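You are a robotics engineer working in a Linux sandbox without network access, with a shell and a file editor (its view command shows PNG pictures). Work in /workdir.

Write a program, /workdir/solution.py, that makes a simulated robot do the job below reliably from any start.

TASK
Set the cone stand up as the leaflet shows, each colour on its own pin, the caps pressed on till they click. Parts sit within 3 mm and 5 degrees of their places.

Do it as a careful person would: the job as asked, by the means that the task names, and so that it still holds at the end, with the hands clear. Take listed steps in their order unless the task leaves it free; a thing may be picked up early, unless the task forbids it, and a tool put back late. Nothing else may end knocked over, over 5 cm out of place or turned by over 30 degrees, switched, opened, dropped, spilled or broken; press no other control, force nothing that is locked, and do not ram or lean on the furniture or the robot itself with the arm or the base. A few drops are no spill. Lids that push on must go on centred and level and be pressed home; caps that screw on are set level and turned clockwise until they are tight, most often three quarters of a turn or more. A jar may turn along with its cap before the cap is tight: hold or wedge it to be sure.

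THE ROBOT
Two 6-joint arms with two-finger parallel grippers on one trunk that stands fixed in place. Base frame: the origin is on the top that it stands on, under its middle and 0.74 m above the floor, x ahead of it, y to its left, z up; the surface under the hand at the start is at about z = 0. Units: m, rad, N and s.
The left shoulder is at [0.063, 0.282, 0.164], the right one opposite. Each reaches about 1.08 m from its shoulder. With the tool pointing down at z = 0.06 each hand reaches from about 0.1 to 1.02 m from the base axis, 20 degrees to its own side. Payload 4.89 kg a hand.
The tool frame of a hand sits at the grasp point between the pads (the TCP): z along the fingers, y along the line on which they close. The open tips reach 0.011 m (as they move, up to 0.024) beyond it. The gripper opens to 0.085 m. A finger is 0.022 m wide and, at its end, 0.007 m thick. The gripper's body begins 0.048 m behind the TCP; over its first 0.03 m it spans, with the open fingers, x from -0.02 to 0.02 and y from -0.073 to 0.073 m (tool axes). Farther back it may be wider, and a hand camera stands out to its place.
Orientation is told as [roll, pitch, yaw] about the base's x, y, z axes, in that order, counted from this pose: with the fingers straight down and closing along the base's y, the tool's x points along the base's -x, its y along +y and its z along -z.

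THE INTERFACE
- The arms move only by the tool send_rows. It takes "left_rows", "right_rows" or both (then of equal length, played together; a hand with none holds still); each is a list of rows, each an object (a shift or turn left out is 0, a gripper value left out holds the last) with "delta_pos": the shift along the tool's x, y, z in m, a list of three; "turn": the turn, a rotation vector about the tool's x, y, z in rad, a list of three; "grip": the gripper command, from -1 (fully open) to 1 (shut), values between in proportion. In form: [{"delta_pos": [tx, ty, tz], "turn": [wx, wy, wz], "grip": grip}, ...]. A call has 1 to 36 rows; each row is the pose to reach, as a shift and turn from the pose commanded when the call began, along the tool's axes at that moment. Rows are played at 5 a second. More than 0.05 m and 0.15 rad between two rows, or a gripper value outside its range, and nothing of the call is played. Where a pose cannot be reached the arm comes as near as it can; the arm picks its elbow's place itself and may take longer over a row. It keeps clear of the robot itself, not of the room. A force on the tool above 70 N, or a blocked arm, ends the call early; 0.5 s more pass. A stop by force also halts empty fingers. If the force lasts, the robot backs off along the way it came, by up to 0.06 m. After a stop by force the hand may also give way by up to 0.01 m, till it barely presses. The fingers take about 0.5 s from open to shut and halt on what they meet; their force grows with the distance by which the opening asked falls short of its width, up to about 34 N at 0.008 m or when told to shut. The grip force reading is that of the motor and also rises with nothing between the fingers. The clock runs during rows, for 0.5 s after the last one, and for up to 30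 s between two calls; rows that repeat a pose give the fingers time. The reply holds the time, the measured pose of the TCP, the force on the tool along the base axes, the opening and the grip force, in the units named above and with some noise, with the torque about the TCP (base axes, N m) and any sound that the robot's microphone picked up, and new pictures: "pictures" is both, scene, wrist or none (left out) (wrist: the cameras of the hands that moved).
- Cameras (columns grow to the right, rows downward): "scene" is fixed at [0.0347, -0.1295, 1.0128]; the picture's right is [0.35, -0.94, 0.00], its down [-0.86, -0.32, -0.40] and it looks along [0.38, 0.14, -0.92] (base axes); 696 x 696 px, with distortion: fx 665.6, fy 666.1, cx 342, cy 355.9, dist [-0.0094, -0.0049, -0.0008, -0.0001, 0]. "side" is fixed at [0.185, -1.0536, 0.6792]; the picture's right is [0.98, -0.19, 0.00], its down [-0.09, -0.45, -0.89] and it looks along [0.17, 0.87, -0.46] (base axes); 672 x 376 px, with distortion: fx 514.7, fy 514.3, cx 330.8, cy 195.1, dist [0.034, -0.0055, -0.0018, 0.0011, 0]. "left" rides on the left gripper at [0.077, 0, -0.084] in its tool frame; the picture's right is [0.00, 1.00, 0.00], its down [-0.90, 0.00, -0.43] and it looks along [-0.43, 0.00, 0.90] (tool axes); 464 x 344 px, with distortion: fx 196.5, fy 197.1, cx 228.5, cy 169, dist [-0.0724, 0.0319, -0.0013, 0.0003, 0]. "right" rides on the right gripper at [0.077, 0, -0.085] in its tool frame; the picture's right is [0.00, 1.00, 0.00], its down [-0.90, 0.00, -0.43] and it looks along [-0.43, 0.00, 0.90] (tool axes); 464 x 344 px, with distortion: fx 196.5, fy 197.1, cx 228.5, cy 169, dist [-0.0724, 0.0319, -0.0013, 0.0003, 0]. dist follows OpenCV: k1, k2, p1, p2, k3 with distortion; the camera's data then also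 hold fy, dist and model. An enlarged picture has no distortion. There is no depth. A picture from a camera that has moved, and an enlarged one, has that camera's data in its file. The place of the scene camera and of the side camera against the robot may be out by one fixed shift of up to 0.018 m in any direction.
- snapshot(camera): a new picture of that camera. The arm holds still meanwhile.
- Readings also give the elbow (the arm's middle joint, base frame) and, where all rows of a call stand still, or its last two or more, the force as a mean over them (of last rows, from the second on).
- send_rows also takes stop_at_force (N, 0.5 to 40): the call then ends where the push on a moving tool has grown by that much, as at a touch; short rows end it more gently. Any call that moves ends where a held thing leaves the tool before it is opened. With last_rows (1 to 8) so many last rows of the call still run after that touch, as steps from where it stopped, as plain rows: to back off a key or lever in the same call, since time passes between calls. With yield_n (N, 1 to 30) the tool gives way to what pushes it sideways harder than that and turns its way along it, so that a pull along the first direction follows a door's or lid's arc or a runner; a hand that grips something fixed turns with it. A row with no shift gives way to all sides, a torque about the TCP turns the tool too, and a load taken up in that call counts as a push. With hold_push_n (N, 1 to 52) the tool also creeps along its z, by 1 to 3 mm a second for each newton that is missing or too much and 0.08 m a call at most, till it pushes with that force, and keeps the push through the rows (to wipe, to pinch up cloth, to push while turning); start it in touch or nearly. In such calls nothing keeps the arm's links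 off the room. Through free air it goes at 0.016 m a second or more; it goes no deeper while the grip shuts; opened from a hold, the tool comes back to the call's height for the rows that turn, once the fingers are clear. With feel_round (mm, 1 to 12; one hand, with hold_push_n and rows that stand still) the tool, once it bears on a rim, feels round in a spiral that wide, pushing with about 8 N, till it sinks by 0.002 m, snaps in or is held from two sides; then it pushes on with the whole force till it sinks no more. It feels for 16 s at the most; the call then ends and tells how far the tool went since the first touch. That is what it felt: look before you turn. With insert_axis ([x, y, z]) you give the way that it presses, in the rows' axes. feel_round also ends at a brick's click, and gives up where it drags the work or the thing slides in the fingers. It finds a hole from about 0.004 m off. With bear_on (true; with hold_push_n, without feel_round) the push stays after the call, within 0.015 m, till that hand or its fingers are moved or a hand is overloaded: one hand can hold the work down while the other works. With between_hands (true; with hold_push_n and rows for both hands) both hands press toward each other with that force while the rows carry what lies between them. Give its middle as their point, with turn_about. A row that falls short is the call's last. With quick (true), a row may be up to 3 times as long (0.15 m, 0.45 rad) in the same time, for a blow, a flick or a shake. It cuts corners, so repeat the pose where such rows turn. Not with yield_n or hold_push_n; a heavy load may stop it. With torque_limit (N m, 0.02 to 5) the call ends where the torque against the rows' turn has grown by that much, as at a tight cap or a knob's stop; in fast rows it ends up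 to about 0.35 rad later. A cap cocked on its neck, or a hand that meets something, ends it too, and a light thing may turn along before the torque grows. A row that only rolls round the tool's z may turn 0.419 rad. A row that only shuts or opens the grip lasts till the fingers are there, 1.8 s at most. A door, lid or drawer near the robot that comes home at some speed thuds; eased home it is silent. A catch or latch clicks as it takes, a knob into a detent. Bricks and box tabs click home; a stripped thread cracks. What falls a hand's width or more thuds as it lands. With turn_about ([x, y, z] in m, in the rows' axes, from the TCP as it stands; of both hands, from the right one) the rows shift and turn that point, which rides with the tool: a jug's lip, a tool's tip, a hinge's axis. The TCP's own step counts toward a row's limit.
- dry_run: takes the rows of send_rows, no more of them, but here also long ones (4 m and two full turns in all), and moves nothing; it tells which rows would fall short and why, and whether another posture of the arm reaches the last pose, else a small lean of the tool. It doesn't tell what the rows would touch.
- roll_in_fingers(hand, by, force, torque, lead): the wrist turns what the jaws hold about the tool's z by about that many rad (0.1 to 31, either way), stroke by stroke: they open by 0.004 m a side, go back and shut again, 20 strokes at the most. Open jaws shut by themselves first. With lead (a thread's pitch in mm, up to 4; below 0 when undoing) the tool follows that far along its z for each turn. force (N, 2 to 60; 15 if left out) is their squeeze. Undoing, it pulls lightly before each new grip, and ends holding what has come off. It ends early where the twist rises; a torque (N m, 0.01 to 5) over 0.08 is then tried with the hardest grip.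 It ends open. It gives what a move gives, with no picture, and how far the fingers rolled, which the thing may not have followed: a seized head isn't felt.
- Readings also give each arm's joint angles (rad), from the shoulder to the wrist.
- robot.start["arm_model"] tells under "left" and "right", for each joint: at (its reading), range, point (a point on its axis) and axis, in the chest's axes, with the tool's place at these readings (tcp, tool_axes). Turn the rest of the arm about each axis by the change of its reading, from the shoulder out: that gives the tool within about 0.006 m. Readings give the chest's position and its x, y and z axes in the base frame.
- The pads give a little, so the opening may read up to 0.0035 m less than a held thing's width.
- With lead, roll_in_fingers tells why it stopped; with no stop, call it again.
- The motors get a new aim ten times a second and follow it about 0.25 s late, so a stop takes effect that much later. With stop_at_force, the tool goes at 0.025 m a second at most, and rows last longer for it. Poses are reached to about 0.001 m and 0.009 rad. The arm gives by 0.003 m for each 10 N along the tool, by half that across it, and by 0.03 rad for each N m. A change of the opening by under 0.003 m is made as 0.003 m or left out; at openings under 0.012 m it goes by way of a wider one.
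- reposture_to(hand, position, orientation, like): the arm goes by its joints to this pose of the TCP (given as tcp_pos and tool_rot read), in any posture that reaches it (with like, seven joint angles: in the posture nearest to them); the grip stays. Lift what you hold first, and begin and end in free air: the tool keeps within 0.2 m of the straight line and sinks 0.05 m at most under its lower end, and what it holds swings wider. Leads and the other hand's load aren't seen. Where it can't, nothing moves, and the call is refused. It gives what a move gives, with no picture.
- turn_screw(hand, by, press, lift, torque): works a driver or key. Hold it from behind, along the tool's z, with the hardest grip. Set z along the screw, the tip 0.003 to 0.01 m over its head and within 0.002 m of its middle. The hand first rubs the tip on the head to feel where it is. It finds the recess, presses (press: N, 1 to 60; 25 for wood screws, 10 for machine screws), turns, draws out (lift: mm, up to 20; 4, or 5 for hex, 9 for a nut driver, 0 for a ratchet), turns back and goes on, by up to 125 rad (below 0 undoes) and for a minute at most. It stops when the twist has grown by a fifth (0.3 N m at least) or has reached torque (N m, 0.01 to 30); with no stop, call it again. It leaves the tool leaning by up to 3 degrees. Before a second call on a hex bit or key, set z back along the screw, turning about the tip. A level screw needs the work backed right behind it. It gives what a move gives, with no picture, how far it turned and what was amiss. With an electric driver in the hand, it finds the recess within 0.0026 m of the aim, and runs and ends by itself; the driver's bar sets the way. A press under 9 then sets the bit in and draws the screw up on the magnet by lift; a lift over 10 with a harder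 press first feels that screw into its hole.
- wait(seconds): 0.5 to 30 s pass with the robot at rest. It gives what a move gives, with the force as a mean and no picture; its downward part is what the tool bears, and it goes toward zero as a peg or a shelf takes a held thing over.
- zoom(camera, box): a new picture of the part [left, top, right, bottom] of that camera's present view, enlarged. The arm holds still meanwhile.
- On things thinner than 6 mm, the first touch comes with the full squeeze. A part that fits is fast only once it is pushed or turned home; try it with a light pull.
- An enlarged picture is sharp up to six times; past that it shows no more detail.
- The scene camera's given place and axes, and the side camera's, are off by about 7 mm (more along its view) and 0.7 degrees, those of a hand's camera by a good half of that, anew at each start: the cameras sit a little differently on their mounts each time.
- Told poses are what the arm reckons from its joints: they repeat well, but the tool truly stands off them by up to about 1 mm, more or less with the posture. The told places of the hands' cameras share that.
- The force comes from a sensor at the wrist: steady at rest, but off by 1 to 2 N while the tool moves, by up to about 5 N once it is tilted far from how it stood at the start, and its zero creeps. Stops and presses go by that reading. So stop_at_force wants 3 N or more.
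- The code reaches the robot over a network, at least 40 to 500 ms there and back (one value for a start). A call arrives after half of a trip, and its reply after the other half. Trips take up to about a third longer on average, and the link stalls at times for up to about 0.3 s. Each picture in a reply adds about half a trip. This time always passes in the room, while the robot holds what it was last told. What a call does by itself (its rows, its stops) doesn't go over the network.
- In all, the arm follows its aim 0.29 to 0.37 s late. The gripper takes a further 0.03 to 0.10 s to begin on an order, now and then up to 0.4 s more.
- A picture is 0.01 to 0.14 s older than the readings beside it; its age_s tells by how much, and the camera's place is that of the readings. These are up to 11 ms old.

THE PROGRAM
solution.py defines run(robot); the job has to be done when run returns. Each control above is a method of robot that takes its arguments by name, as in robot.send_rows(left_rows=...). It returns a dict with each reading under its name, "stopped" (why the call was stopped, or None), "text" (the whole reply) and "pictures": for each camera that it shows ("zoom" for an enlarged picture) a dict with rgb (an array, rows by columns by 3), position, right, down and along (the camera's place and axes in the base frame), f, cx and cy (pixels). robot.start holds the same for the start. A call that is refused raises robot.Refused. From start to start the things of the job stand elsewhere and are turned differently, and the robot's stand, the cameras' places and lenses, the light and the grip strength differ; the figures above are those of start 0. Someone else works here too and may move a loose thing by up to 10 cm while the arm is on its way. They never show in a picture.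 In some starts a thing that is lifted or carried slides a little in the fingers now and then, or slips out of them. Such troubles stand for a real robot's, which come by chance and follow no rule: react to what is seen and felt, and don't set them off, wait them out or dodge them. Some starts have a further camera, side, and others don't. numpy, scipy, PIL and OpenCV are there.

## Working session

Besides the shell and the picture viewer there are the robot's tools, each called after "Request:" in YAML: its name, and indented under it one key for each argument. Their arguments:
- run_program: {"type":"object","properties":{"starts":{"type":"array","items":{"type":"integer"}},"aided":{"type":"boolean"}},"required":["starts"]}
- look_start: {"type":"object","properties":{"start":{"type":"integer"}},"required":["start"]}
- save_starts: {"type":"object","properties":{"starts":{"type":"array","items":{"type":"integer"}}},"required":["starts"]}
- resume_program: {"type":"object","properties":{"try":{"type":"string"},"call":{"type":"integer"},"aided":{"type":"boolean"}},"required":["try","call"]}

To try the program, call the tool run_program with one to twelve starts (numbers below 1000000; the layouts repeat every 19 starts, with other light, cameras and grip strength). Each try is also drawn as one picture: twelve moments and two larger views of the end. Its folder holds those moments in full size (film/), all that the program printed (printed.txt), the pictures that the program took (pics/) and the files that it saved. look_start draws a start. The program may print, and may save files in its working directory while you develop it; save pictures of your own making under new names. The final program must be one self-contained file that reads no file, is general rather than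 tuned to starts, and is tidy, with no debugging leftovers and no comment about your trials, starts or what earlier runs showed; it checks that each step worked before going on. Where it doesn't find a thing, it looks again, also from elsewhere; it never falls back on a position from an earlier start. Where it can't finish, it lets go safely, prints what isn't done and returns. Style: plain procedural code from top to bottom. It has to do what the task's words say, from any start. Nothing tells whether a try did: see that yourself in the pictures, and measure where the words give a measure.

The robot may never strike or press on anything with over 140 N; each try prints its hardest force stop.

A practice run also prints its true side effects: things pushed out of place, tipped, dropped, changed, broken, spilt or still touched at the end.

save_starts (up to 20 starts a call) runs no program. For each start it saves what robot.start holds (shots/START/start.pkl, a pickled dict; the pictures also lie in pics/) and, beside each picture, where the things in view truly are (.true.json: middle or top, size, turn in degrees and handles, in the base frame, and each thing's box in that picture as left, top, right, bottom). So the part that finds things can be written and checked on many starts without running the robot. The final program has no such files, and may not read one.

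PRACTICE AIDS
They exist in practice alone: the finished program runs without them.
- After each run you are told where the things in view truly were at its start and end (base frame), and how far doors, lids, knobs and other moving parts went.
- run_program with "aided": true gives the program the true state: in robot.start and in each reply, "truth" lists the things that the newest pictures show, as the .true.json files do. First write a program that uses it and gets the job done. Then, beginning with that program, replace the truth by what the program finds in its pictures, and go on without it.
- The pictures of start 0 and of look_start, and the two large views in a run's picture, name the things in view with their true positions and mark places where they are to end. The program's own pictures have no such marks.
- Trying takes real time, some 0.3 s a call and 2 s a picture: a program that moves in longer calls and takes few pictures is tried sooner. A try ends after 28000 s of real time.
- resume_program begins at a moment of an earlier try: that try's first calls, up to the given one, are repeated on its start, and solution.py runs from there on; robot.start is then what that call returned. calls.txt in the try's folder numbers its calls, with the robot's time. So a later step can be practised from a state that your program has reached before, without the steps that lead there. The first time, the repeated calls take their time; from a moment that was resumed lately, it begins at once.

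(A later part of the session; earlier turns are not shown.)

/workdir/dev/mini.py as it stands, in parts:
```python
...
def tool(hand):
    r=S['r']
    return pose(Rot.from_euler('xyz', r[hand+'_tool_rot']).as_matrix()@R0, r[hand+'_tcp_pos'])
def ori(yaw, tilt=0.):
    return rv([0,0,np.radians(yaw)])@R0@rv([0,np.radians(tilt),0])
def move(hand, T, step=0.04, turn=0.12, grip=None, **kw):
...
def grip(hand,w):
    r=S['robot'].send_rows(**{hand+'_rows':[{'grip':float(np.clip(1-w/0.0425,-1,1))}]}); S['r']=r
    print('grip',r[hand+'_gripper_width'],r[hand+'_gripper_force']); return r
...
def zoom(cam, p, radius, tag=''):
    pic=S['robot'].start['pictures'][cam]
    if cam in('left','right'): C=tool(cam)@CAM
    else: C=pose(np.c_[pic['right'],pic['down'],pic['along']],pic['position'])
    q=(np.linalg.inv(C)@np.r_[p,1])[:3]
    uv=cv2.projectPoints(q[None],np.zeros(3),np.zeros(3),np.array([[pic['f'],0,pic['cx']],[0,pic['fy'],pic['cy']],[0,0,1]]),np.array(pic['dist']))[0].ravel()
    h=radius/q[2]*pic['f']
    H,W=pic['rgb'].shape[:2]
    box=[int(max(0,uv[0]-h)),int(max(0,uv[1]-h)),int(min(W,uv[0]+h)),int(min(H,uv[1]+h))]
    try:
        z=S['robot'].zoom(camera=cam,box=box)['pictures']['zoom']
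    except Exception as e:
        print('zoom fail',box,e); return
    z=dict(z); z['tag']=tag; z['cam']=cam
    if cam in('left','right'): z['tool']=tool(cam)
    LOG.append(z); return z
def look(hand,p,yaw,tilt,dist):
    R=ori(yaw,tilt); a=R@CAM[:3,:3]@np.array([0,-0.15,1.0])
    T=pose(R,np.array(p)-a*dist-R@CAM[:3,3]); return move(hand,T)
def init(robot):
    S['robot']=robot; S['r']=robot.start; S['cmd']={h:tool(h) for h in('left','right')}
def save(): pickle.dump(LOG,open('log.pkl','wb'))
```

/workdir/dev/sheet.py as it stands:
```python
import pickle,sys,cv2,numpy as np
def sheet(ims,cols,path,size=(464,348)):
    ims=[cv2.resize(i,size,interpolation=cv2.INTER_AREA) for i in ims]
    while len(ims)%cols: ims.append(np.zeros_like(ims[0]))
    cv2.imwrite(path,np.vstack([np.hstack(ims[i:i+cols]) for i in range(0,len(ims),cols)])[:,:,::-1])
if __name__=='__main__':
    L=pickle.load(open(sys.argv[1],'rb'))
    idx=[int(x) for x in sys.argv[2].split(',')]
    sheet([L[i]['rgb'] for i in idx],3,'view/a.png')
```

View /workdir/view/a.png

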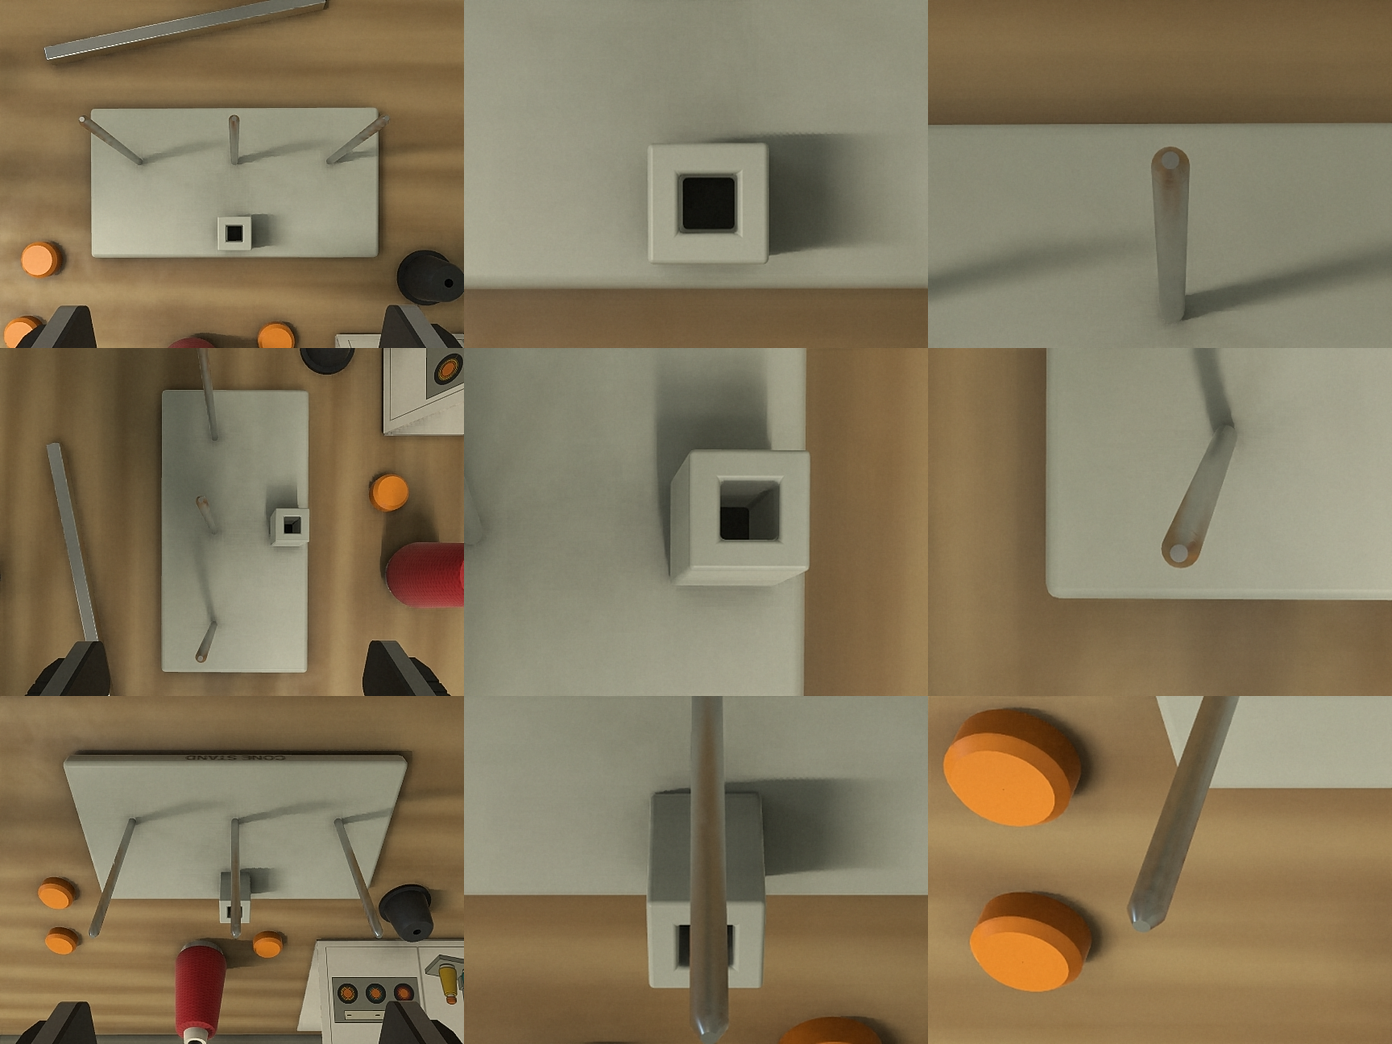

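```bash
cd /workdir; mkdir -p src; cat > src/10_geometry.py <<'EOF'
# ---------------------------------------------------------------- geometry

UP = np.array([0.0, 0.0, 1.0])
TOOL_DOWN = np.diag([-1.0, 1.0, -1.0])


def pose(position=(0, 0, 0), rotation=None):
    """A 4 x 4 pose."""
    out = np.eye(4)
    out[:3, 3] = position
    if rotation is not None:
        out[:3, :3] = rotation
    return out


def turn(vector):
    return cv2.Rodrigues(np.asarray(vector, float))[0]


def turn_vector(rotation):
    return Rotation.from_matrix(rotation).as_rotvec()


def nudge(six):
    """The pose made of a shift and a rotation vector."""
    return pose(six[:3], turn(six[3:]))


def inverse(frame):
    return pose(-frame[:3, :3].T @ frame[:3, 3], frame[:3, :3].T)


def place(frame, points):
    """Points of a frame, told in its parent's axes."""
    return np.asarray(points, float) @ frame[:3, :3].T + frame[:3, 3]


def shifted(frame, shift):
    return pose(frame[:3, 3] + shift, frame[:3, :3])


def unit(vectors):
    return vectors / np.maximum(np.linalg.norm(vectors, axis=-1, keepdims=True), 1e-12)


def angle_between(first, second):
    return float(np.arccos(np.clip(unit(first) @ unit(second), -1, 1)))


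def heading(vector):
    return float(np.arctan2(vector[1], vector[0]))


def wrap(angle, period=2 * np.pi):
    return (angle + period / 2) % period - period / 2


def flat_pose(x, y, yaw=0.0, z=0.0):
    return pose((x, y, z), turn(UP * yaw))


def tool_rotation(yaw, lean=0.0):
    """Fingers down, turned by yaw; a positive lean lifts the camera over the fingers."""
    return turn(UP * yaw) @ TOOL_DOWN @ turn((0, lean, 0))


def aligning(source, target):
    """The shortest rotation that takes one direction to another."""
    axis = np.cross(source, target)
    if np.linalg.norm(axis) < 1e-9:
        axis = np.cross(source, np.roll(source, 1) + (0.1, 0.2, 0.3))
    return turn(unit(axis) * angle_between(source, target))


def between(first, second, share):
    spin = turn_vector(first[:3, :3].T @ second[:3, :3])
    return pose(first[:3, 3] + share * (second[:3, 3] - first[:3, 3]), first[:3, :3] @ turn(spin * share))


def gap(first, second):
    """Distance and angle between two poses."""
    return (float(np.linalg.norm(first[:3, 3] - second[:3, 3])),
            float(np.linalg.norm(turn_vector(first[:3, :3].T @ second[:3, :3]))))


EOF
cat > src/20_shapes.py <<'EOF'
# ---------------------------------------------------------------- shapes

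def box(low, high, rounding=0.0):
    """A solid box between two corners, given in mm."""
    low, high = np.array(low) / 1000, np.array(high) / 1000
    planes = np.vstack([np.c_[np.eye(3), high], np.c_[-np.eye(3), -low]])
    return {"kind": "box", "centre": (low + high) / 2, "half": (high - low) / 2,
            "rounding": rounding / 1000, "planes": planes}


def lathe(profile, at=(0, 0)):
    """A convex solid of revolution from (radius, height) pairs, bottom to top, in mm."""
    profile, centre = np.array(profile) / 1000, np.r_[at, 0] / 1000
    angles = np.linspace(0, 2 * np.pi, 20, endpoint=False)
    planes = [[0, 0, -1, -profile[0, 1]], [0, 0, 1, profile[-1, 1]]]
    for (r0, z0), (r1, z1) in zip(profile, profile[1:]):
        outward, upward = unit(np.array([z1 - z0, r0 - r1]))
        normals = np.c_[outward * np.cos(angles), outward * np.sin(angles), np.full(20, upward)]
        planes.extend(np.c_[normals, normals @ centre + 0.987 * outward * r0 + upward * z0])
    return {"kind": "lathe", "centre": centre, "profile": profile, "planes": np.array(planes)}


def hole(centre, radius, square=False, facing=1):
    """The rim of a hole in a face that looks along z (facing 1) or against it (-1), in mm."""
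    return {"kind": "hole", "centre": np.array(centre) / 1000, "radius": radius / 1000,
            "square": square, "facing": facing}


def spread(length, step):
    """Evenly spread shares of a length, clear of its ends."""
    count = int(np.clip(length / step, 3, 60))
    return (np.arange(count) + 0.5) / count


def ring(radius, step):
    angles = 2 * np.pi * spread(2 * np.pi * radius + 8 * step, step)
    return (np.c_[np.cos(angles), np.sin(angles), 0 * angles],
            np.c_[-np.sin(angles), np.cos(angles), 0 * angles])


def box_edges(shape, eye, step):
    """Outline of a box seen from eye; a sharp box also shows its inner edges."""
    half, rounding, axes = shape["half"], shape["rounding"], np.eye(3)
    for along, (a, b), (sign_a, sign_b) in itertools.product(range(3), [(1, 2)], SIGN_PAIRS):
        a, b = (along + a) % 3, (along + b) % 3
        seen = int(sign_a * eye[a] > half[a] - rounding) + int(sign_b * eye[b] > half[b] - rounding)
        if seen == 0 or (seen == 2 and rounding):
            continue
        corner = sign_a * (half[a] - rounding) * axes[a] + sign_b * (half[b] - rounding) * axes[b]
        outward = unit(np.cross(axes[along], eye - corner))
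        outward = outward * np.sign(outward @ (sign_a * axes[a] + sign_b * axes[b]))
        length = 2 * (half[along] - 1.5 * rounding)
        points = corner + rounding * outward + np.outer((spread(length, step) - 0.5) * length, axes[along])
        yield points, np.tile(axes[along], (len(points), 1))


def lathe_edges(shape, eye, step):
    """Rims and flanks of a solid of revolution seen from eye."""
    profile = shape["profile"]
    slopes = np.diff(profile, axis=0)
    normals = np.vstack([[0, -1], unit(np.c_[slopes[:, 1], -slopes[:, 0]]), [0, 1]])
    for index, (radius, height) in enumerate(profile):
        outward, tangents = ring(radius, step)
        points = radius * outward + height * UP
        seen = [np.sum((n[0] * outward + n[1] * UP) * (eye - points), axis=1) > 0
                for n in normals[index:index + 2]]
        keep = (seen[0] | seen[1]) if normals[index] @ normals[index + 1] < 0.92 else (seen[0] ^ seen[1])
        yield points[keep], tangents[keep]
    for (r0, z0), (r1, z1), (outward, upward) in zip(profile, profile[1:], normals[1:]):
        cosine = (r0 * outward - upward * (eye[2] - z0)) / (outward * np.hypot(*eye[:2]) + 1e-12)
        if abs(cosine) < 1:
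            for angle in heading(eye) + np.arccos(cosine) * np.array([-1, 1]):
                side = np.array([np.cos(angle), np.sin(angle), 0])
                start, end = r0 * side + z0 * UP, r1 * side + z1 * UP
                shares = spread(np.linalg.norm(end - start), step)
                yield start + np.outer(shares, end - start), np.tile(unit(end - start), (len(shares), 1))


def hole_edges(shape, eye, step):
    radius = shape["radius"]
    if eye[2] * shape["facing"] < 0.25 * np.linalg.norm(eye):
        return
    if not shape["square"]:
        outward, tangents = ring(radius, step)
        yield radius * outward, tangents
        return
    shares = (spread(4 * radius, step) - 0.5) * 1.5 * radius
    for outward in np.array([(1, 0, 0), (0, 1, 0), (-1, 0, 0), (0, -1, 0)], float):
        tangent = np.cross(UP, outward)
        yield radius * outward + np.outer(shares, tangent), np.tile(tangent, (len(shares), 1))


SIGN_PAIRS = list(itertools.product((-1, 1), repeat=2))
EDGE_MAKERS = {"box": box_edges, "lathe": lathe_edges, "hole": hole_edges}


def hidden_by(model, eye, points, margin):
    """Which points lie behind a model, grown by margin, as seen from eye (all in its frame)."""
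    hidden = np.zeros(len(points), bool)
    for shape in model:
        if "planes" in shape:
            normals, offsets = shape["planes"][:, :3], shape["planes"][:, 3] + margin
            room = offsets - normals @ eye
            rate = (points - eye) @ normals.T
            meet = room / np.where(np.abs(rate) < 1e-12, 1e-12, rate)
            enter = np.where(rate < 0, meet, 0).max(axis=1)
            leave = np.where(rate >= 0, meet, 1).min(axis=1)
            hidden |= enter < leave
    return hidden


def model_edges(model, eye, step):
    """Points and tangents of the edges that a model shows to eye, and the shape each belongs to."""
    points, tangents, owners = [np.zeros((0, 3))], [np.zeros((0, 3))], [np.zeros(0, int)]
    for index, shape in enumerate(model):
        others = model[:index] + model[index + 1:]
        found = list(EDGE_MAKERS[shape["kind"]](shape, eye - shape["centre"], step))
        if found:
            own = np.vstack([edge[0] for edge in found]) + shape["centre"]
            keep = ~hidden_by(others, eye, own, -0.0003)
            points.append(own[keep])
            tangents.append(np.vstack([edge[1] for edge in found])[keep])
            owners.append(np.full(keep.sum(), index))
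    return np.vstack(points), np.vstack(tangents), np.concatenate(owners)


EOF
cat > dev/head.py <<'EOF'
import itertools
import cv2
import numpy as np
from scipy.spatial.transform import Rotation
EOF
cat > dev/measure.py <<'EOF'
"""dev tool: fit shape parameters + poses + camera offsets to logged pictures."""
exec(open('/workdir/dev/head.py').read())
exec(open('/workdir/src/10_geometry.py').read())
exec(open('/workdir/src/20_shapes.py').read())
import pickle
from scipy.optimize import least_squares
from scipy.spatial import cKDTree
def camT(p):
    R=np.c_[p['right'],p['down'],p['along']]; u,_,v=np.linalg.svd(R)
    return pose(p['position'],u@v)
def proj(p,C,P):
    q=place(inverse(C),P); return q[:,:2]/q[:,2:]*p['f']+[p['cx'],p['cy']]
def search(p,uv,n,R,sig):
    if 'img' not in p: p['img']=cv2.GaussianBlur(np.sqrt(p['rgb'].astype(np.float32)+10)*22,(0,0),0.8)
    s=np.arange(-R-1.5,R+1.6,0.5); t=np.c_[-n[:,1],n[:,0]]
    prof=0
    for k in(-2,-1,0,1,2):
        xy=(uv[:,None]+s[None,:,None]*n[:,None]+k*t[:,None]).astype(np.float32)
        prof=prof+cv2.remap(p['img'],xy[...,0],xy[...,1],cv2.INTER_LINEAR,borderMode=cv2.BORDER_REPLICATE)/5
    g=np.linalg.norm(prof[:,4:]-prof[:,:-4],axis=2); s=s[2:-2]
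    pk=(g[:,1:-1]>=g[:,:-2])&(g[:,1:-1]>g[:,2:])
    sc=np.where(pk,np.minimum(g[:,1:-1],40)*np.exp(-0.5*(s[1:-1]/sig)**2),0)
    i=sc.argmax(1)+1; r=np.arange(len(i))
    a,b,c=g[r,i-1],g[r,i],g[r,i+1]
    off=s[i]+0.5*np.clip(0.5*(a-c)/np.minimum(a-2*b+c,-1e-6),-1,1)
    return off,np.where(sc.max(1)>0,b,0)
def edges(model,X,p,C):
    eye=place(inverse(X),C[:3,3]); step=5*np.linalg.norm(place(inverse(X),C[:3,3])-[0,0,0.03])/p['f']
    P,T,o=model_edges(model,eye,p.setdefault('step',step))
    uv=proj(p,C,place(X,P)); t=unit(proj(p,C,place(X,P+1e-4*T))-uv)
    return uv,np.c_[-t[:,1],t[:,0]],o
def solve(pics,build,x0,sig0,ranges,names=None,verbose=True):
    """build(x, pic) -> (model, X, C)"""
    x=np.array(x0,float); x0=x.copy(); sig0=np.array(sig0,float)
    for Rmm in ranges:
        A=[];b=[];W=[]
        for p in pics:
            m,X,C=build(x,p); uv,n,o=edges(m,X,p,C)
            H,Wd=p['rgb'].shape[:2]
            ok=(uv[:,0]>4)&(uv[:,0]<Wd-5)&(uv[:,1]>4)&(uv[:,1]<H-5)
            if ok.sum()<3: continue
            R=max(2.5,Rmm*1e-3*p['f']/np.linalg.norm(C[:3,3]-X[:3,3]))
            off,st=search(p,uv[ok],n[ok],R,R/1.5)
            J=np.zeros((ok.sum(),len(x)))
            for k in range(len(x)):
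                if sig0[k]==0: continue
                y=x.copy(); h=sig0[k]*1e-3; y[k]+=h
                m2,X2,C2=build(y,p)
                u2,_,_=edges(m2,X2,p,C2)
                if len(u2)!=len(uv): u2=u2[cKDTree(u2).query(uv)[1]]
                d=np.sum((u2-uv)*n,1)[ok]; d[np.linalg.norm(u2-uv,axis=1)[ok]>1]=0
                J[:,k]=d/1e-3
            A.append(J);b.append(off);W.append(np.c_[np.clip(st/25,0,1)*(st>4),np.full(len(off),max(0.6,R/4))])
            p['res']=(uv[ok],n[ok],off,st)
        A=np.vstack(A);b=np.concatenate(b);W=np.vstack(W); d=np.zeros(len(x))
        cur=np.where(sig0>0,(x-x0)/np.where(sig0>0,sig0,1),0)
        for it in range(8):
            r=b-A@d; w=W[:,0]/(1+(r/W[:,1])**2)**2/2
            Hs=A.T@(A*w[:,None])+np.eye(len(x)); d=np.linalg.solve(Hs,A.T@(w*b)-cur)
        x=x+d*sig0
        if verbose: print(Rmm,'median res px',np.median(np.abs(r[W[:,0]>0.3])).round(2),len(r))
    sd=np.sqrt(np.diag(np.linalg.inv(Hs)))*sig0
    if names:
        print('; '.join(f'{n} {v:.2f}({s:.2f})' for n,v,s in zip(names,x,sd)))
    return x
def overlay(p):
    im=cv2.resize(p['rgb'],None,fx=2,fy=2,interpolation=cv2.INTER_CUBIC).copy()
    if 'res' in p:
      for u,n,o,s in zip(*p['res']):
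        c=(0,255,0) if abs(o)<0.8 and s>4 else (255,0,255)
        cv2.circle(im,(int((u[0]*2+.5)*16),int((u[1]*2+.5)*16)),22,c,-1,cv2.LINE_AA,4)
    return im
EOF
cat > dev/m1.py <<'EOF'
exec(open('/workdir/dev/measure.py').read())
import sys; sys.path.insert(0,'dev'); from sheet import sheet
L=pickle.load(open('runs/004_start0/log.pkl','rb'))
P=dict(x=(353,2),y=(10,2),yaw=(-90,1),z=(0,1),cx=(0,4),cy=(0,4),cz=(0,4),ca=(0,7),cb=(0,7),cc=(0,7),
 th=(12,2),rnd=(2,1),px=(80,2),py=(-20,2),pr=(3,.5),tip=(1.3,.3),tz=(142,1),top=(146,0.3),sy=(40,3),sh=(13,1),sz=(52,3),hr=(6.3,.5),srnd=(1,.3))
names=list(P)
def build(x,p):
    v=dict(zip(names,x))
    m=[box((-125,-65,0),(125,65,v['th']),v['rnd'])]
    for k in(-1,0,1): m.append(lathe([(v['pr'],v['th']),(v['pr'],v['tz']),(v['tip'],v['top'])],(k*v['px'],v['py'])))
    m.append(box((-v['sh'],v['sy']-v['sh'],v['th']-5),(v['sh'],v['sy']+v['sh'],v['sz']),v['srnd']))
    m.append(hole((0,v['sy'],v['sz']-0.5),v['hr'],True))
    return m,flat_pose(v['x']/1e3,v['y']/1e3,np.radians(v['yaw']),v['z']/1e3),p['T']@nudge(x[4:10]/1e3)
for p in L: p['T']=camT(p)
x0=[P[k][0] for k in names]; s=np.array([P[k][1] for k in names])
s1=s.copy(); s1[10:]=0; s1[[12,13,18,20]]=s[[12,13,18,20]]
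x=solve([p for p in L if p['tag']=='base'],build,x0,s1,[10,8,6,4,3,2],names)
x=solve(L,build,x,s,[3,2,1.5,1,.7,.5],names)
sheet([overlay(L[i]) for i in (0,1,3,10,11,12,25,26,27)],3,'view/a.png')
EOF
time python3 dev/m1.py
```

```text
10 median res px 0.39 3019
8 median res px 0.32 2977
6 median res px 0.29 2978
4 median res px 0.26 2983
3 median res px 0.25 2983
2 median res px 0.22 2983
x 352.78(0.06); y 9.83(0.04); yaw -90.35(0.10); z 3.44(0.19); cx -1.04(0.20); cy 1.17(0.25); cz 3.28(0.23); ca 1.46(0.80); cb -0.95(0.80); cc 3.39(1.60); th 12.00(0.00); rnd 2.00(0.00); px 82.03(0.08); py -17.88(0.07); pr 3.00(0.00); tip 1.30(0.00); tz 142.00(0.00); top 146.00(0.00); sy 44.24(0.18); sh 13.00(0.00); sz 53.44(0.63); hr 6.30(0.00); srnd 1.00(0.00)
3 median res px 0.43 7880
2 median res px 0.43 7892
1.5 median res px 0.42 7858
1 median res px 0.4 7821
0.7 median res px 0.38 7824
0.5 median res px 0.37 7826
x 352.84(0.03); y 9.77(0.01); yaw -90.25(0.02); z 1.35(0.24); cx -1.06(0.05); cy 1.08(0.07); cz 3.10(0.12); ca 1.33(0.22); cb -1.63(0.19); cc 1.81(0.40); th 15.98(0.36); rnd 3.58(0.31); px 82.12(0.04); py -17.95(0.03); pr 3.00(0.00); tip 1.05(0.04); tz 140.75(0.26); top 145.88(0.24); sy 44.07(0.04); sh 12.91(0.03); sz 56.28(0.27); hr 6.30(0.50); srnd 0.89(0.13)
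real	0m23.430s
user	0m24.163s
sys	0m0.321s
```

View /workdir/view/a.png

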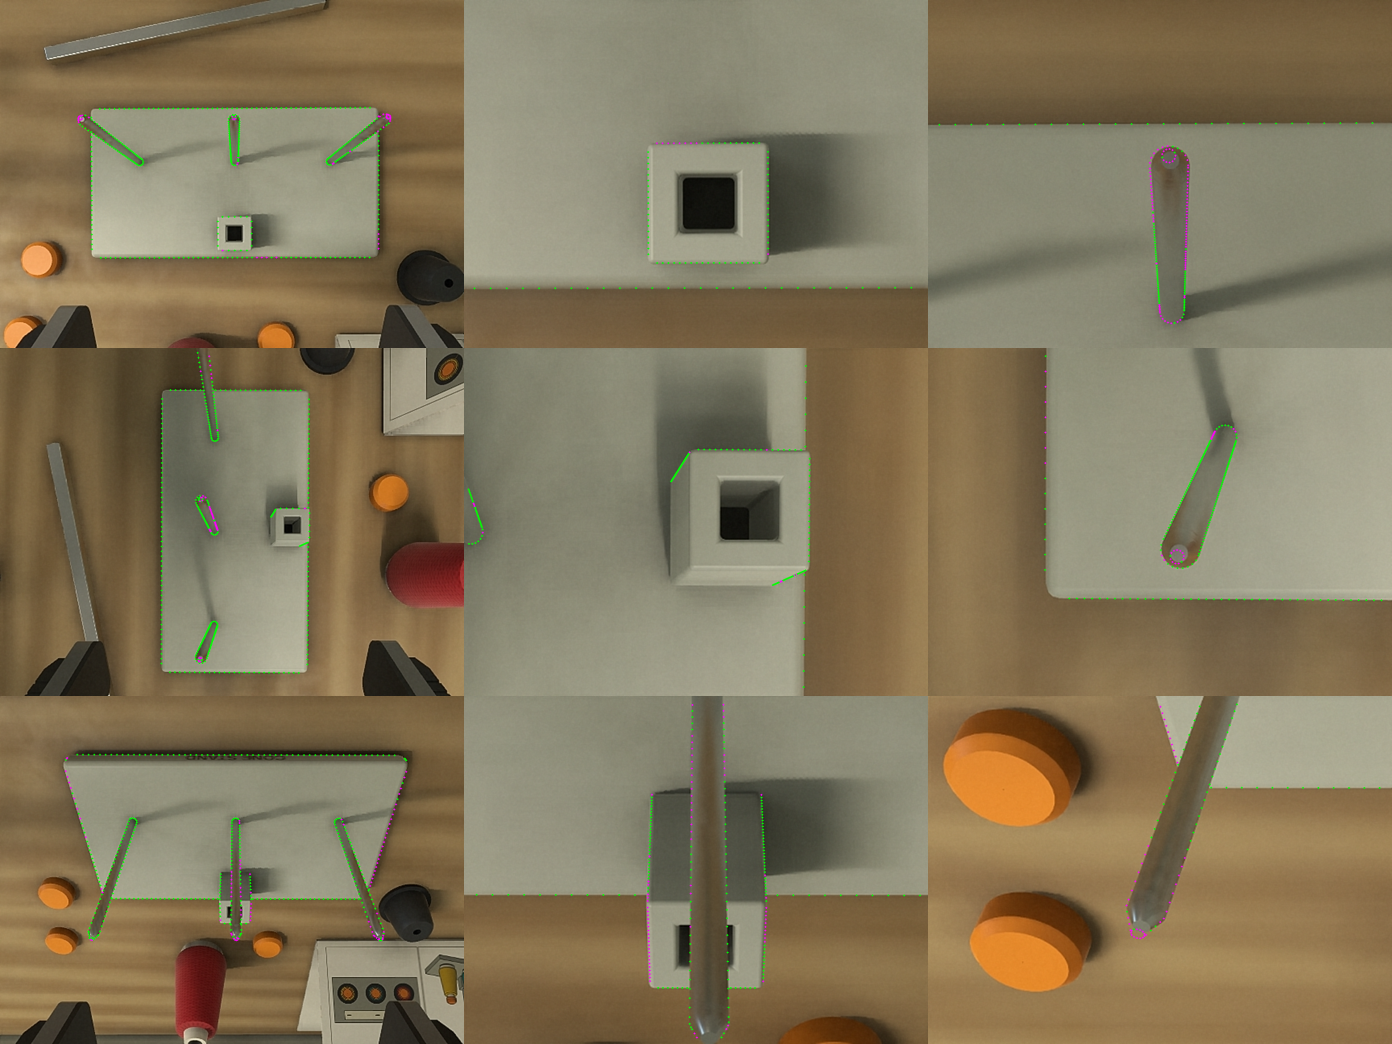

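```bash
cd /workdir; cat > dev/m1.py <<'EOF'
exec(open('/workdir/dev/measure.py').read())
import sys; sys.path.insert(0,'dev'); from sheet import sheet
L=pickle.load(open('runs/004_start0/log.pkl','rb'))
P=dict(x=(352.8,2),y=(9.8,2),yaw=(-90.25,1),z=(0,.5),cx=(-1,4),cy=(1,4),cz=(3,4),ca=(0,7),cb=(0,7),cc=(0,7),
 th=(16,1),rnd=(3,1),px=(82,.5),py=(-18,1),pr=(3,.2),tip=(1.3,.3),tz=(142,1),top=(146,0.1),sy=(44,1),sh=(13,.5),sz=(56,1),hr=(6.4,.5),srnd=(1,.3))
for v in range(7):
    for a in 'xyz': P[f'v{v}{a}']=(0,0.3)
names=list(P)
def build(x,p):
    v=dict(zip(names,x))
    m=[box((-125,-65,0),(125,65,v['th']),v['rnd'])]
    for k in(-1,0,1): m.append(lathe([(v['pr'],v['th']),(v['pr'],v['tz']),(v['tip'],v['top'])],(k*v['px'],v['py'])))
    m.append(box((-v['sh'],v['sy']-v['sh'],v['th']-5),(v['sh'],v['sy']+v['sh'],v['sz']),v['srnd']))
    m.append(hole((0,v['sy'],v['sz']-0.2),v['hr'],True))
    k=23+3*p['v']
    return m,flat_pose(v['x']/1e3,v['y']/1e3,np.radians(v['yaw']),v['z']/1e3),shifted(p['T']@nudge(x[4:10]/1e3),x[k:k+3]/1e3)
for i,p in enumerate(L): p['T']=camT(p); p['v']=i//5
print(len(L),[p['tag'] for p in L])
x0=[P[k][0] for k in names]; s=np.array([P[k][1] for k in names])
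x=solve(L,build,x0,s,[3,2,1.5,1,1,1,.7,.7,.5,.5],names)
sheet([overlay(L[i]) for i in (1,3,11,12,26,27)],3,'view/a.png')
EOF
time python3 dev/m1.py
```

```text
35 ['base', 'socket', 'pin', 'pin', 'pin', 'base', 'socket', 'pin', 'pin', 'pin', 'base', 'socket', 'pin', 'pin', 'pin', 'base', 'socket', 'pin', 'pin', 'pin', 'base', 'socket', 'pin', 'pin', 'pin', 'base', 'socket', 'pin', 'pin', 'pin', 'base', 'socket', 'pin', 'pin', 'pin']
3 median res px 0.32 8673
2 median res px 0.31 9050
1.5 median res px 0.3 9091
1 median res px 0.29 9053
1 median res px 0.28 9034
1 median res px 0.28 9035
0.7 median res px 0.28 9034
0.7 median res px 0.28 9022
0.5 median res px 0.28 9021
0.5 median res px 0.28 9027
x 352.79(0.13); y 9.88(0.13); yaw -90.25(0.03); z -0.28(0.31); cx -1.06(0.15); cy 0.91(0.19); cz 2.81(0.32); ca 0.87(0.19); cb -1.44(0.24); cc 2.33(0.42); th 18.38(0.21); rnd 4.25(0.27); px 82.05(0.04); py -17.95(0.03); pr 3.00(0.01); tip 1.33(0.02); tz 142.55(0.13); top 145.92(0.10); sy 44.12(0.04); sh 13.01(0.03); sz 57.82(0.13); hr 6.37(0.02); srnd 1.14(0.13); v0x -0.08(0.19); v0y -0.12(0.15); v0z -0.06(0.15); v1x 0.13(0.13); v1y -0.03(0.13); v1z 0.02(0.13); v2x -0.16(0.15); v2y 0.12(0.19); v2z 0.08(0.14); v3x 0.18(0.19); v3y -0.18(0.19); v3z -0.08(0.14); v4x -0.17(0.15); v4y 0.04(0.20); v4z -0.18(0.15); v5x 0.06(0.19); v5y 0.12(0.15); v5z 0.19(0.14); v6x 0.04(0.20); v6y 0.04(0.19); v6z 0.14(0.14)
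real	0m49.363s
user	0m50.525s
sys	0m0.140s
```

View /workdir/view/a.png

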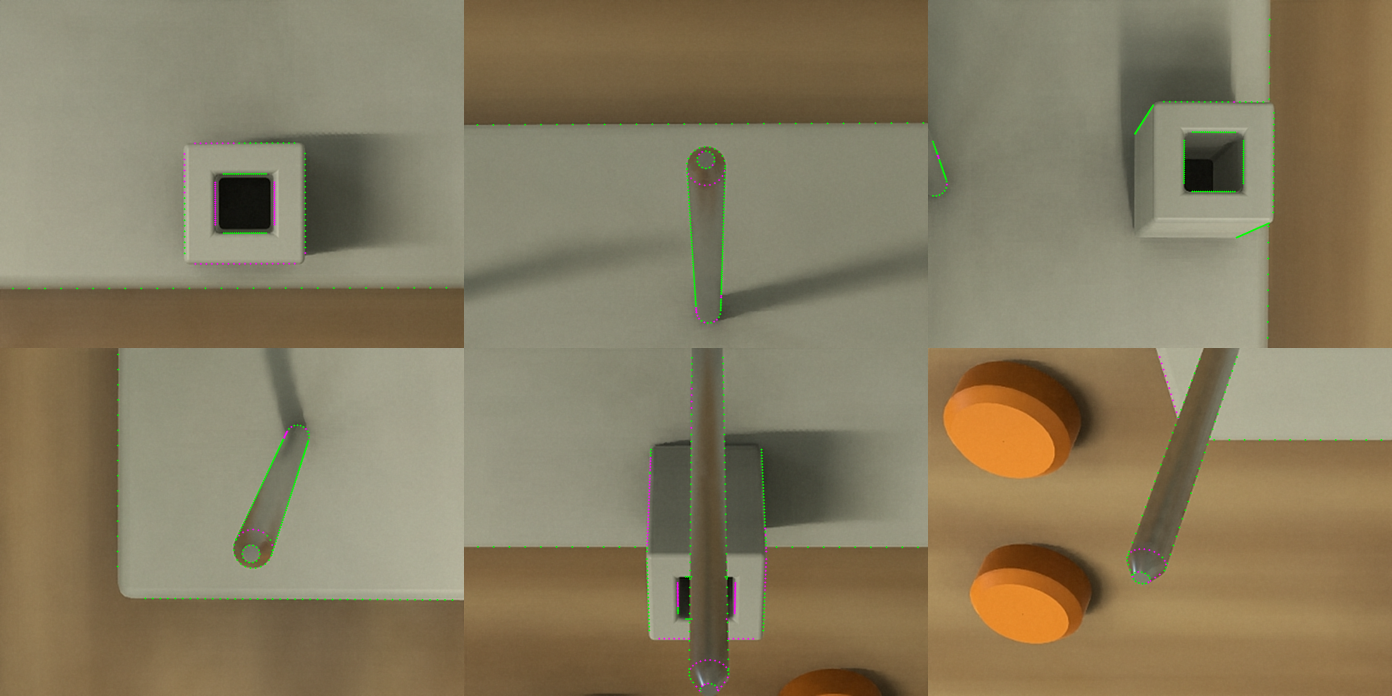

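```bash
cd /workdir; cat > dev/e2.py <<'EOF'
def run(robot):
    init(robot)
    move('right',pose(ori(0),[0.4,-0.3,0.4]))
    move('right',pose(ori(90,-55),[0.38,-0.22,0.36]))
    move('left',pose(ori(0),[0.5,0.25,0.36]))
    for name,c,rad,d,views in [('holder',[0.316,0.291,0.02],0.035,0.2,[(0,25),(-90,0),(0,-20),(90,-15)]),
                       ('cone',[0.517,-0.029,0.06],0.07,0.28,[(0,20),(-90,0),(0,-30),(-50,-30)]),
                       ('cap',[0.493,0.046,0.007],0.03,0.24,[(0,20),(-90,0),(0,-20),(-60,-25)]),
                       ('guide',[0.419,0.393,0.025],0.10,0.24,[(-24,10),(66,0),(-24,-25),(66,-25),(20,-20)]),
                       ('mast',[0.214,-0.033,0.006],0.13,0.32,[(-22,25),(-22,0),(-70,0)])]:
        for yaw,tilt in views:
            look('left',c,yaw,tilt,d); zoom('left',c,rad,name)
            if name=='guide': zoom('left',c,0.035,name)
    def show(p,yaw,z,w,name,off):
        move('left',pose(ori(yaw),[p[0],p[1],0.3])); grip('left',w)
        move('left',pose(ori(yaw),[p[0],p[1],z+0.03])); move('left',pose(ori(yaw),[p[0],p[1],z]),stop_at_force=8)
        grip('left',0)
        move('left',pose(ori(yaw),[p[0],p[1],0.3]))
        T=tool('left'); zoom('left',(T@[0,0,off,1])[:3],0.06,name+'_held')
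        move('left',pose(ori(-90),[0.38,0.1,0.34]))
        move('left',pose(ori(-90,-85),[0.38,0.0,0.36]))
        T=tool('left'); zoom('right',(T@[0,0,off,1])[:3],0.045,name+'_under')
        move('left',pose(ori(-60,-85),[0.38,0.0,0.36]))
        T=tool('left'); zoom('right',(T@[0,0,off,1])[:3],0.045,name+'_under')
        zoom('scene',(T@[0,0,0,1])[:3],0.12,name+'_top')
        move('left',pose(ori(-90),[0.38,0.1,0.34]))
        move('left',pose(ori(yaw),[p[0],p[1],0.3]))
        move('left',pose(ori(yaw),[p[0],p[1],z+0.01])); move('left',pose(ori(yaw),[p[0],p[1],z]),stop_at_force=5)
        grip('left',w); move('left',pose(ori(yaw),[p[0],p[1],0.3]))
    show([0.316,0.291],0,0.043,0.06,'holder',0.04)
    show([0.517,-0.029],0,0.095,0.07,'cone',0.09)
    show([0.487,-0.18],-20,0.026,0.055,'cap',0.02) if False else None
    show([0.493,0.046],-90,0.026,0.05,'cap',0.02)
    show([0.419,0.393],66,0.04,0.045,'guide',0.04)
    save()
EOF
cat dev/mini.py dev/e2.py > solution.py
```

```text
(no output)
```

Request:
run_program:
  starts: [0]

```text
start 0: the program ran to its end; ended at 231 s after 124 calls; force stops 0; side effects: none; picture: runs/005_start0/film.png
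truly, at the start (base frame, m): stand base middle [0.353, 0.01, 0.073], turned -90.0 degrees; cone holder middle [0.092, 0.195, 0.021], turned -113.0 degrees; red thread cone middle [0.517, -0.029, 0.057], turned -141.0 degrees; cone holder middle [0.316, 0.291, 0.021], turned -27.0 degrees; teal thread cone middle [0.111, -0.031, 0.057], turned -62.0 degrees; cone holder middle [0.438, 0.181, 0.021], turned -85.0 degrees; yellow thread cone middle [0.266, -0.274, 0.057], turned 65.0 degrees; square mast middle [0.214, -0.033, 0.006], turned 68.0 degrees; thread guide middle [0.419, 0.393, 0.022], turned 66.0 degrees; cone cap middle [0.493, 0.046, 0.007], turned -91.0 degrees; cone cap middle [0.487, -0.18, 0.007], turned 73.0 degrees; cone cap middle [0.42, -0.164, 0.007], turned -101.0 degrees; leaflet middle [0.585, 0.31, 0.133], turned -90.0 degrees; press spindle middle [0.348, -0.5, 0.069], turned -90.0 degrees
truly, at the end (base frame, m): stand base middle [0.353, 0.01, 0.073], turned -90.0 degrees; cone holder middle [0.092, 0.195, 0.021], turned -113.0 degrees; red thread cone middle [0.517, -0.029, 0.057], turned -141.0 degrees; cone holder middle [0.315, 0.291, 0.021], turned -27.0 degrees; teal thread cone middle [0.111, -0.031, 0.057], turned -62.0 degrees; cone holder middle [0.438, 0.181, 0.021], turned -85.0 degrees; yellow thread cone middle [0.266, -0.274, 0.057], turned 65.0 degrees; square mast middle [0.214, -0.033, 0.006], turned 68.0 degrees; thread guide middle [0.42, 0.393, 0.022], turned 66.0 degrees; cone cap middle [0.494, 0.046, 0.007], turned -90.0 degrees; cone cap middle [0.487, -0.18, 0.007], turned 73.0 degrees; cone cap middle [0.42, -0.164, 0.007], turned -101.0 degrees; leaflet middle [0.585, 0.31, 0.133], turned -90.0 degrees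; press spindle middle [0.348, -0.5, 0.069], turned -90.0 degrees; punch die middle [0.238, -0.455, 0.015], turned -90.0 degrees
.4  2.1] None [0.1, -1.9, -4.3] 0.0451 []
left err mm [0.8 0.3 0.1] mrad [-5.   0.  -0.2] None [-0.1, -0.7, -0.7] 0.0451 []
left err mm [0.9 0.4 0.1] mrad [ 0.  4. -4.] None [-0.3, -0.2, -0.6] 0.0451 []
left err mm [2.1 0.4 0. ] mrad [-0.  2.  5.] None [-0.3, 0.0, -0.6] 0.0451 []
left err mm [1.9 0.3 0.8] mrad [-0.  3.  5.] None [-0.5, -0.2, 1.2] 0.0451 []
grip 0.0701 0.0
left err mm [1.5 0.4 0.2] mrad [-0.  2.  5.] None [-0.3, -0.2, 0.4] 0.0701 []
left err mm [1.4 0.8 0. ] mrad [ 0.   0.  -0.2] None [0.1, -0.5, 0.2] 0.0701 []
grip 0.0499 0.0
left err mm [ 1.6  0.2 -0.1] mrad [0.  0.  1.8] None [-0.1, -0.2, 0.6] 0.0499 []
left err mm [ 1.5  0.3 -0.3] mrad [0.  0.  1.8] None [-0.1, 0.0, 0.7] 0.0499 []
grip 0.0317 32.8
left err mm [ 0.7  0.6 -0.4] mrad [0.  0.  1.8] None [0.0, -0.4, 0.4] 0.0317 []
left err mm [ 1.1  0.3 -0.2] mrad [0.  0.  1.8] None [-0.1, -0.9, 0.1] 0.0317 []
left err mm [0.6 0.4 0.1] mrad [ 3.5 -2.2 -2.3] None [0.6, -3.3, -2.9] 0.0317 []
left err mm [ 1.6  0.2 -0.1] mrad [-0.5 -2.2 -1.9] None [0.9, -2.2, -2.9] 0.0317 []
left err mm [0.9 0.6 0.2] mrad [ 2.  -4.   4.8] None [0.1, 0.2, 0.4] 0.0317 []
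left err mm [ 1.5  0.1 -0.2] mrad [ 0.  -5.   4.8] None [-0.3, 0.3, 0.1] 0.0317 []
left err mm [1.2 0.1 0.1] mrad [ 0.  -5.   4.8] None [0.2, -0.1, 0.1] 0.0317 []
left err mm [1.3 0.1 0.1] mrad [ 0.  -4.   4.8] None [-0.1, 0.1, 2.1] 0.0317 []
grip 0.0499 0.0
left err mm [0.9 0.7 0.3] mrad [-2.  -5.   4.8] None [0.3, -0.1, 0.3] 0.0499 []
left err mm [ 0.7 -0.5 -0.1] mrad [ 0.   0.  -1.9] None [0.2, -0.8, 0.1] 0.0499 []
grip 0.0451 0.1
left err mm [0.7 0.4 0. ] mrad [-2.8  3.5 -1.9] None [0.0, -0.4, 0.5] 0.0451 []
left err mm [0.9 0.3 0.2] mrad [-1.8  0.8 -1.9] None [-0.2, -0.4, 0.8] 0.0451 []
grip 0.0253 33.4
left err mm [ 0.   0.  -0.3] mrad [-1.8  0.8 -1.9] None [-0.1, -0.5, -0.3] 0.0253 []
left err mm [1. 0. 0.] mrad [-3.  -3.   3.8] None [-0.3, 0.3, -0.1] 0.0253 []
left err mm [ 0.9  0.7 -0.7] mrad [-1.5  1.6  5.9] None [1.8, -3.3, -4.4] 0.0253 []
left err mm [2.2 0.4 0. ] mrad [-1.2  1.  -0.7] None [0.3, -1.1, -4.4] 0.0253 []
left err mm [1.3 0.2 0. ] mrad [2.  2.  1.8] None [0.1, -0.4, -0.1] 0.0253 []
left err mm [ 0.8  0.1 -0.2] mrad [-1.   2.6 -1.9] None [0.0, -0.3, 0.1] 0.0253 []
left err mm [ 0.1 -0.2  0.1] mrad [ 0.8  1.8 -1.9] None [0.4, 0.0, 0.4] 0.0253 []
left err mm [1.4 0.2 0.3] mrad [ 0.8  1.8 -1.9] None [-0.1, -0.4, 0.3] 0.0248 []
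grip 0.0451 0.1
left err mm [ 0.5 -0.3 -0.4] mrad [ 0.   0.  -1.9] None [0.5, -0.6, -0.3] 0.0456 []
```

```bash
cd /workdir; grep grip runs/005_start0/printed.txt | head -8; python3 -c "
import pickle,sys
sys.path.insert(0,'dev')
from sheet import sheet
import numpy as np
L=pickle.load(open('runs/005_start0/log.pkl','rb'))
print([(i,p['tag']) for i,p in enumerate(L)])
g=lambda i:(255*(L[i]['rgb']/255.)**0.7).astype(np.uint8)
sheet([g(i) for i in range(25,41)],4,'view/a.png',(400,300))
sheet([g(i) for i in (0,2,6,7,10,12,13,17,18,19,21,23)],4,'view/b.png',(400,300))
"
```

```text
grip 0.0605 0.0
grip 0.036 34.1
grip 0.0595 0.1
grip 0.0707 0.0
grip 0.0451 33.8
grip 0.0701 0.0
grip 0.0499 0.0
grip 0.0317 32.8
[(0, 'holder'), (1, 'holder'), (2, 'holder'), (3, 'holder'), (4, 'cone'), (5, 'cone'), (6, 'cone'), (7, 'cone'), (8, 'cap'), (9, 'cap'), (10, 'cap'), (11, 'cap'), (12, 'guide'), (13, 'guide'), (14, 'guide'), (15, 'guide'), (16, 'guide'), (17, 'guide'), (18, 'guide'), (19, 'guide'), (20, 'guide'), (21, 'guide'), (22, 'mast'), (23, 'mast'), (24, 'mast'), (25, 'holder_held'), (26, 'holder_under'), (27, 'holder_under'), (28, 'holder_top'), (29, 'cone_held'), (30, 'cone_under'), (31, 'cone_under'), (32, 'cone_top'), (33, 'cap_held'), (34, 'cap_under'), (35, 'cap_under'), (36, 'cap_top'), (37, 'guide_held'), (38, 'guide_under'), (39, 'guide_under'), (40, 'guide_top')]
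```

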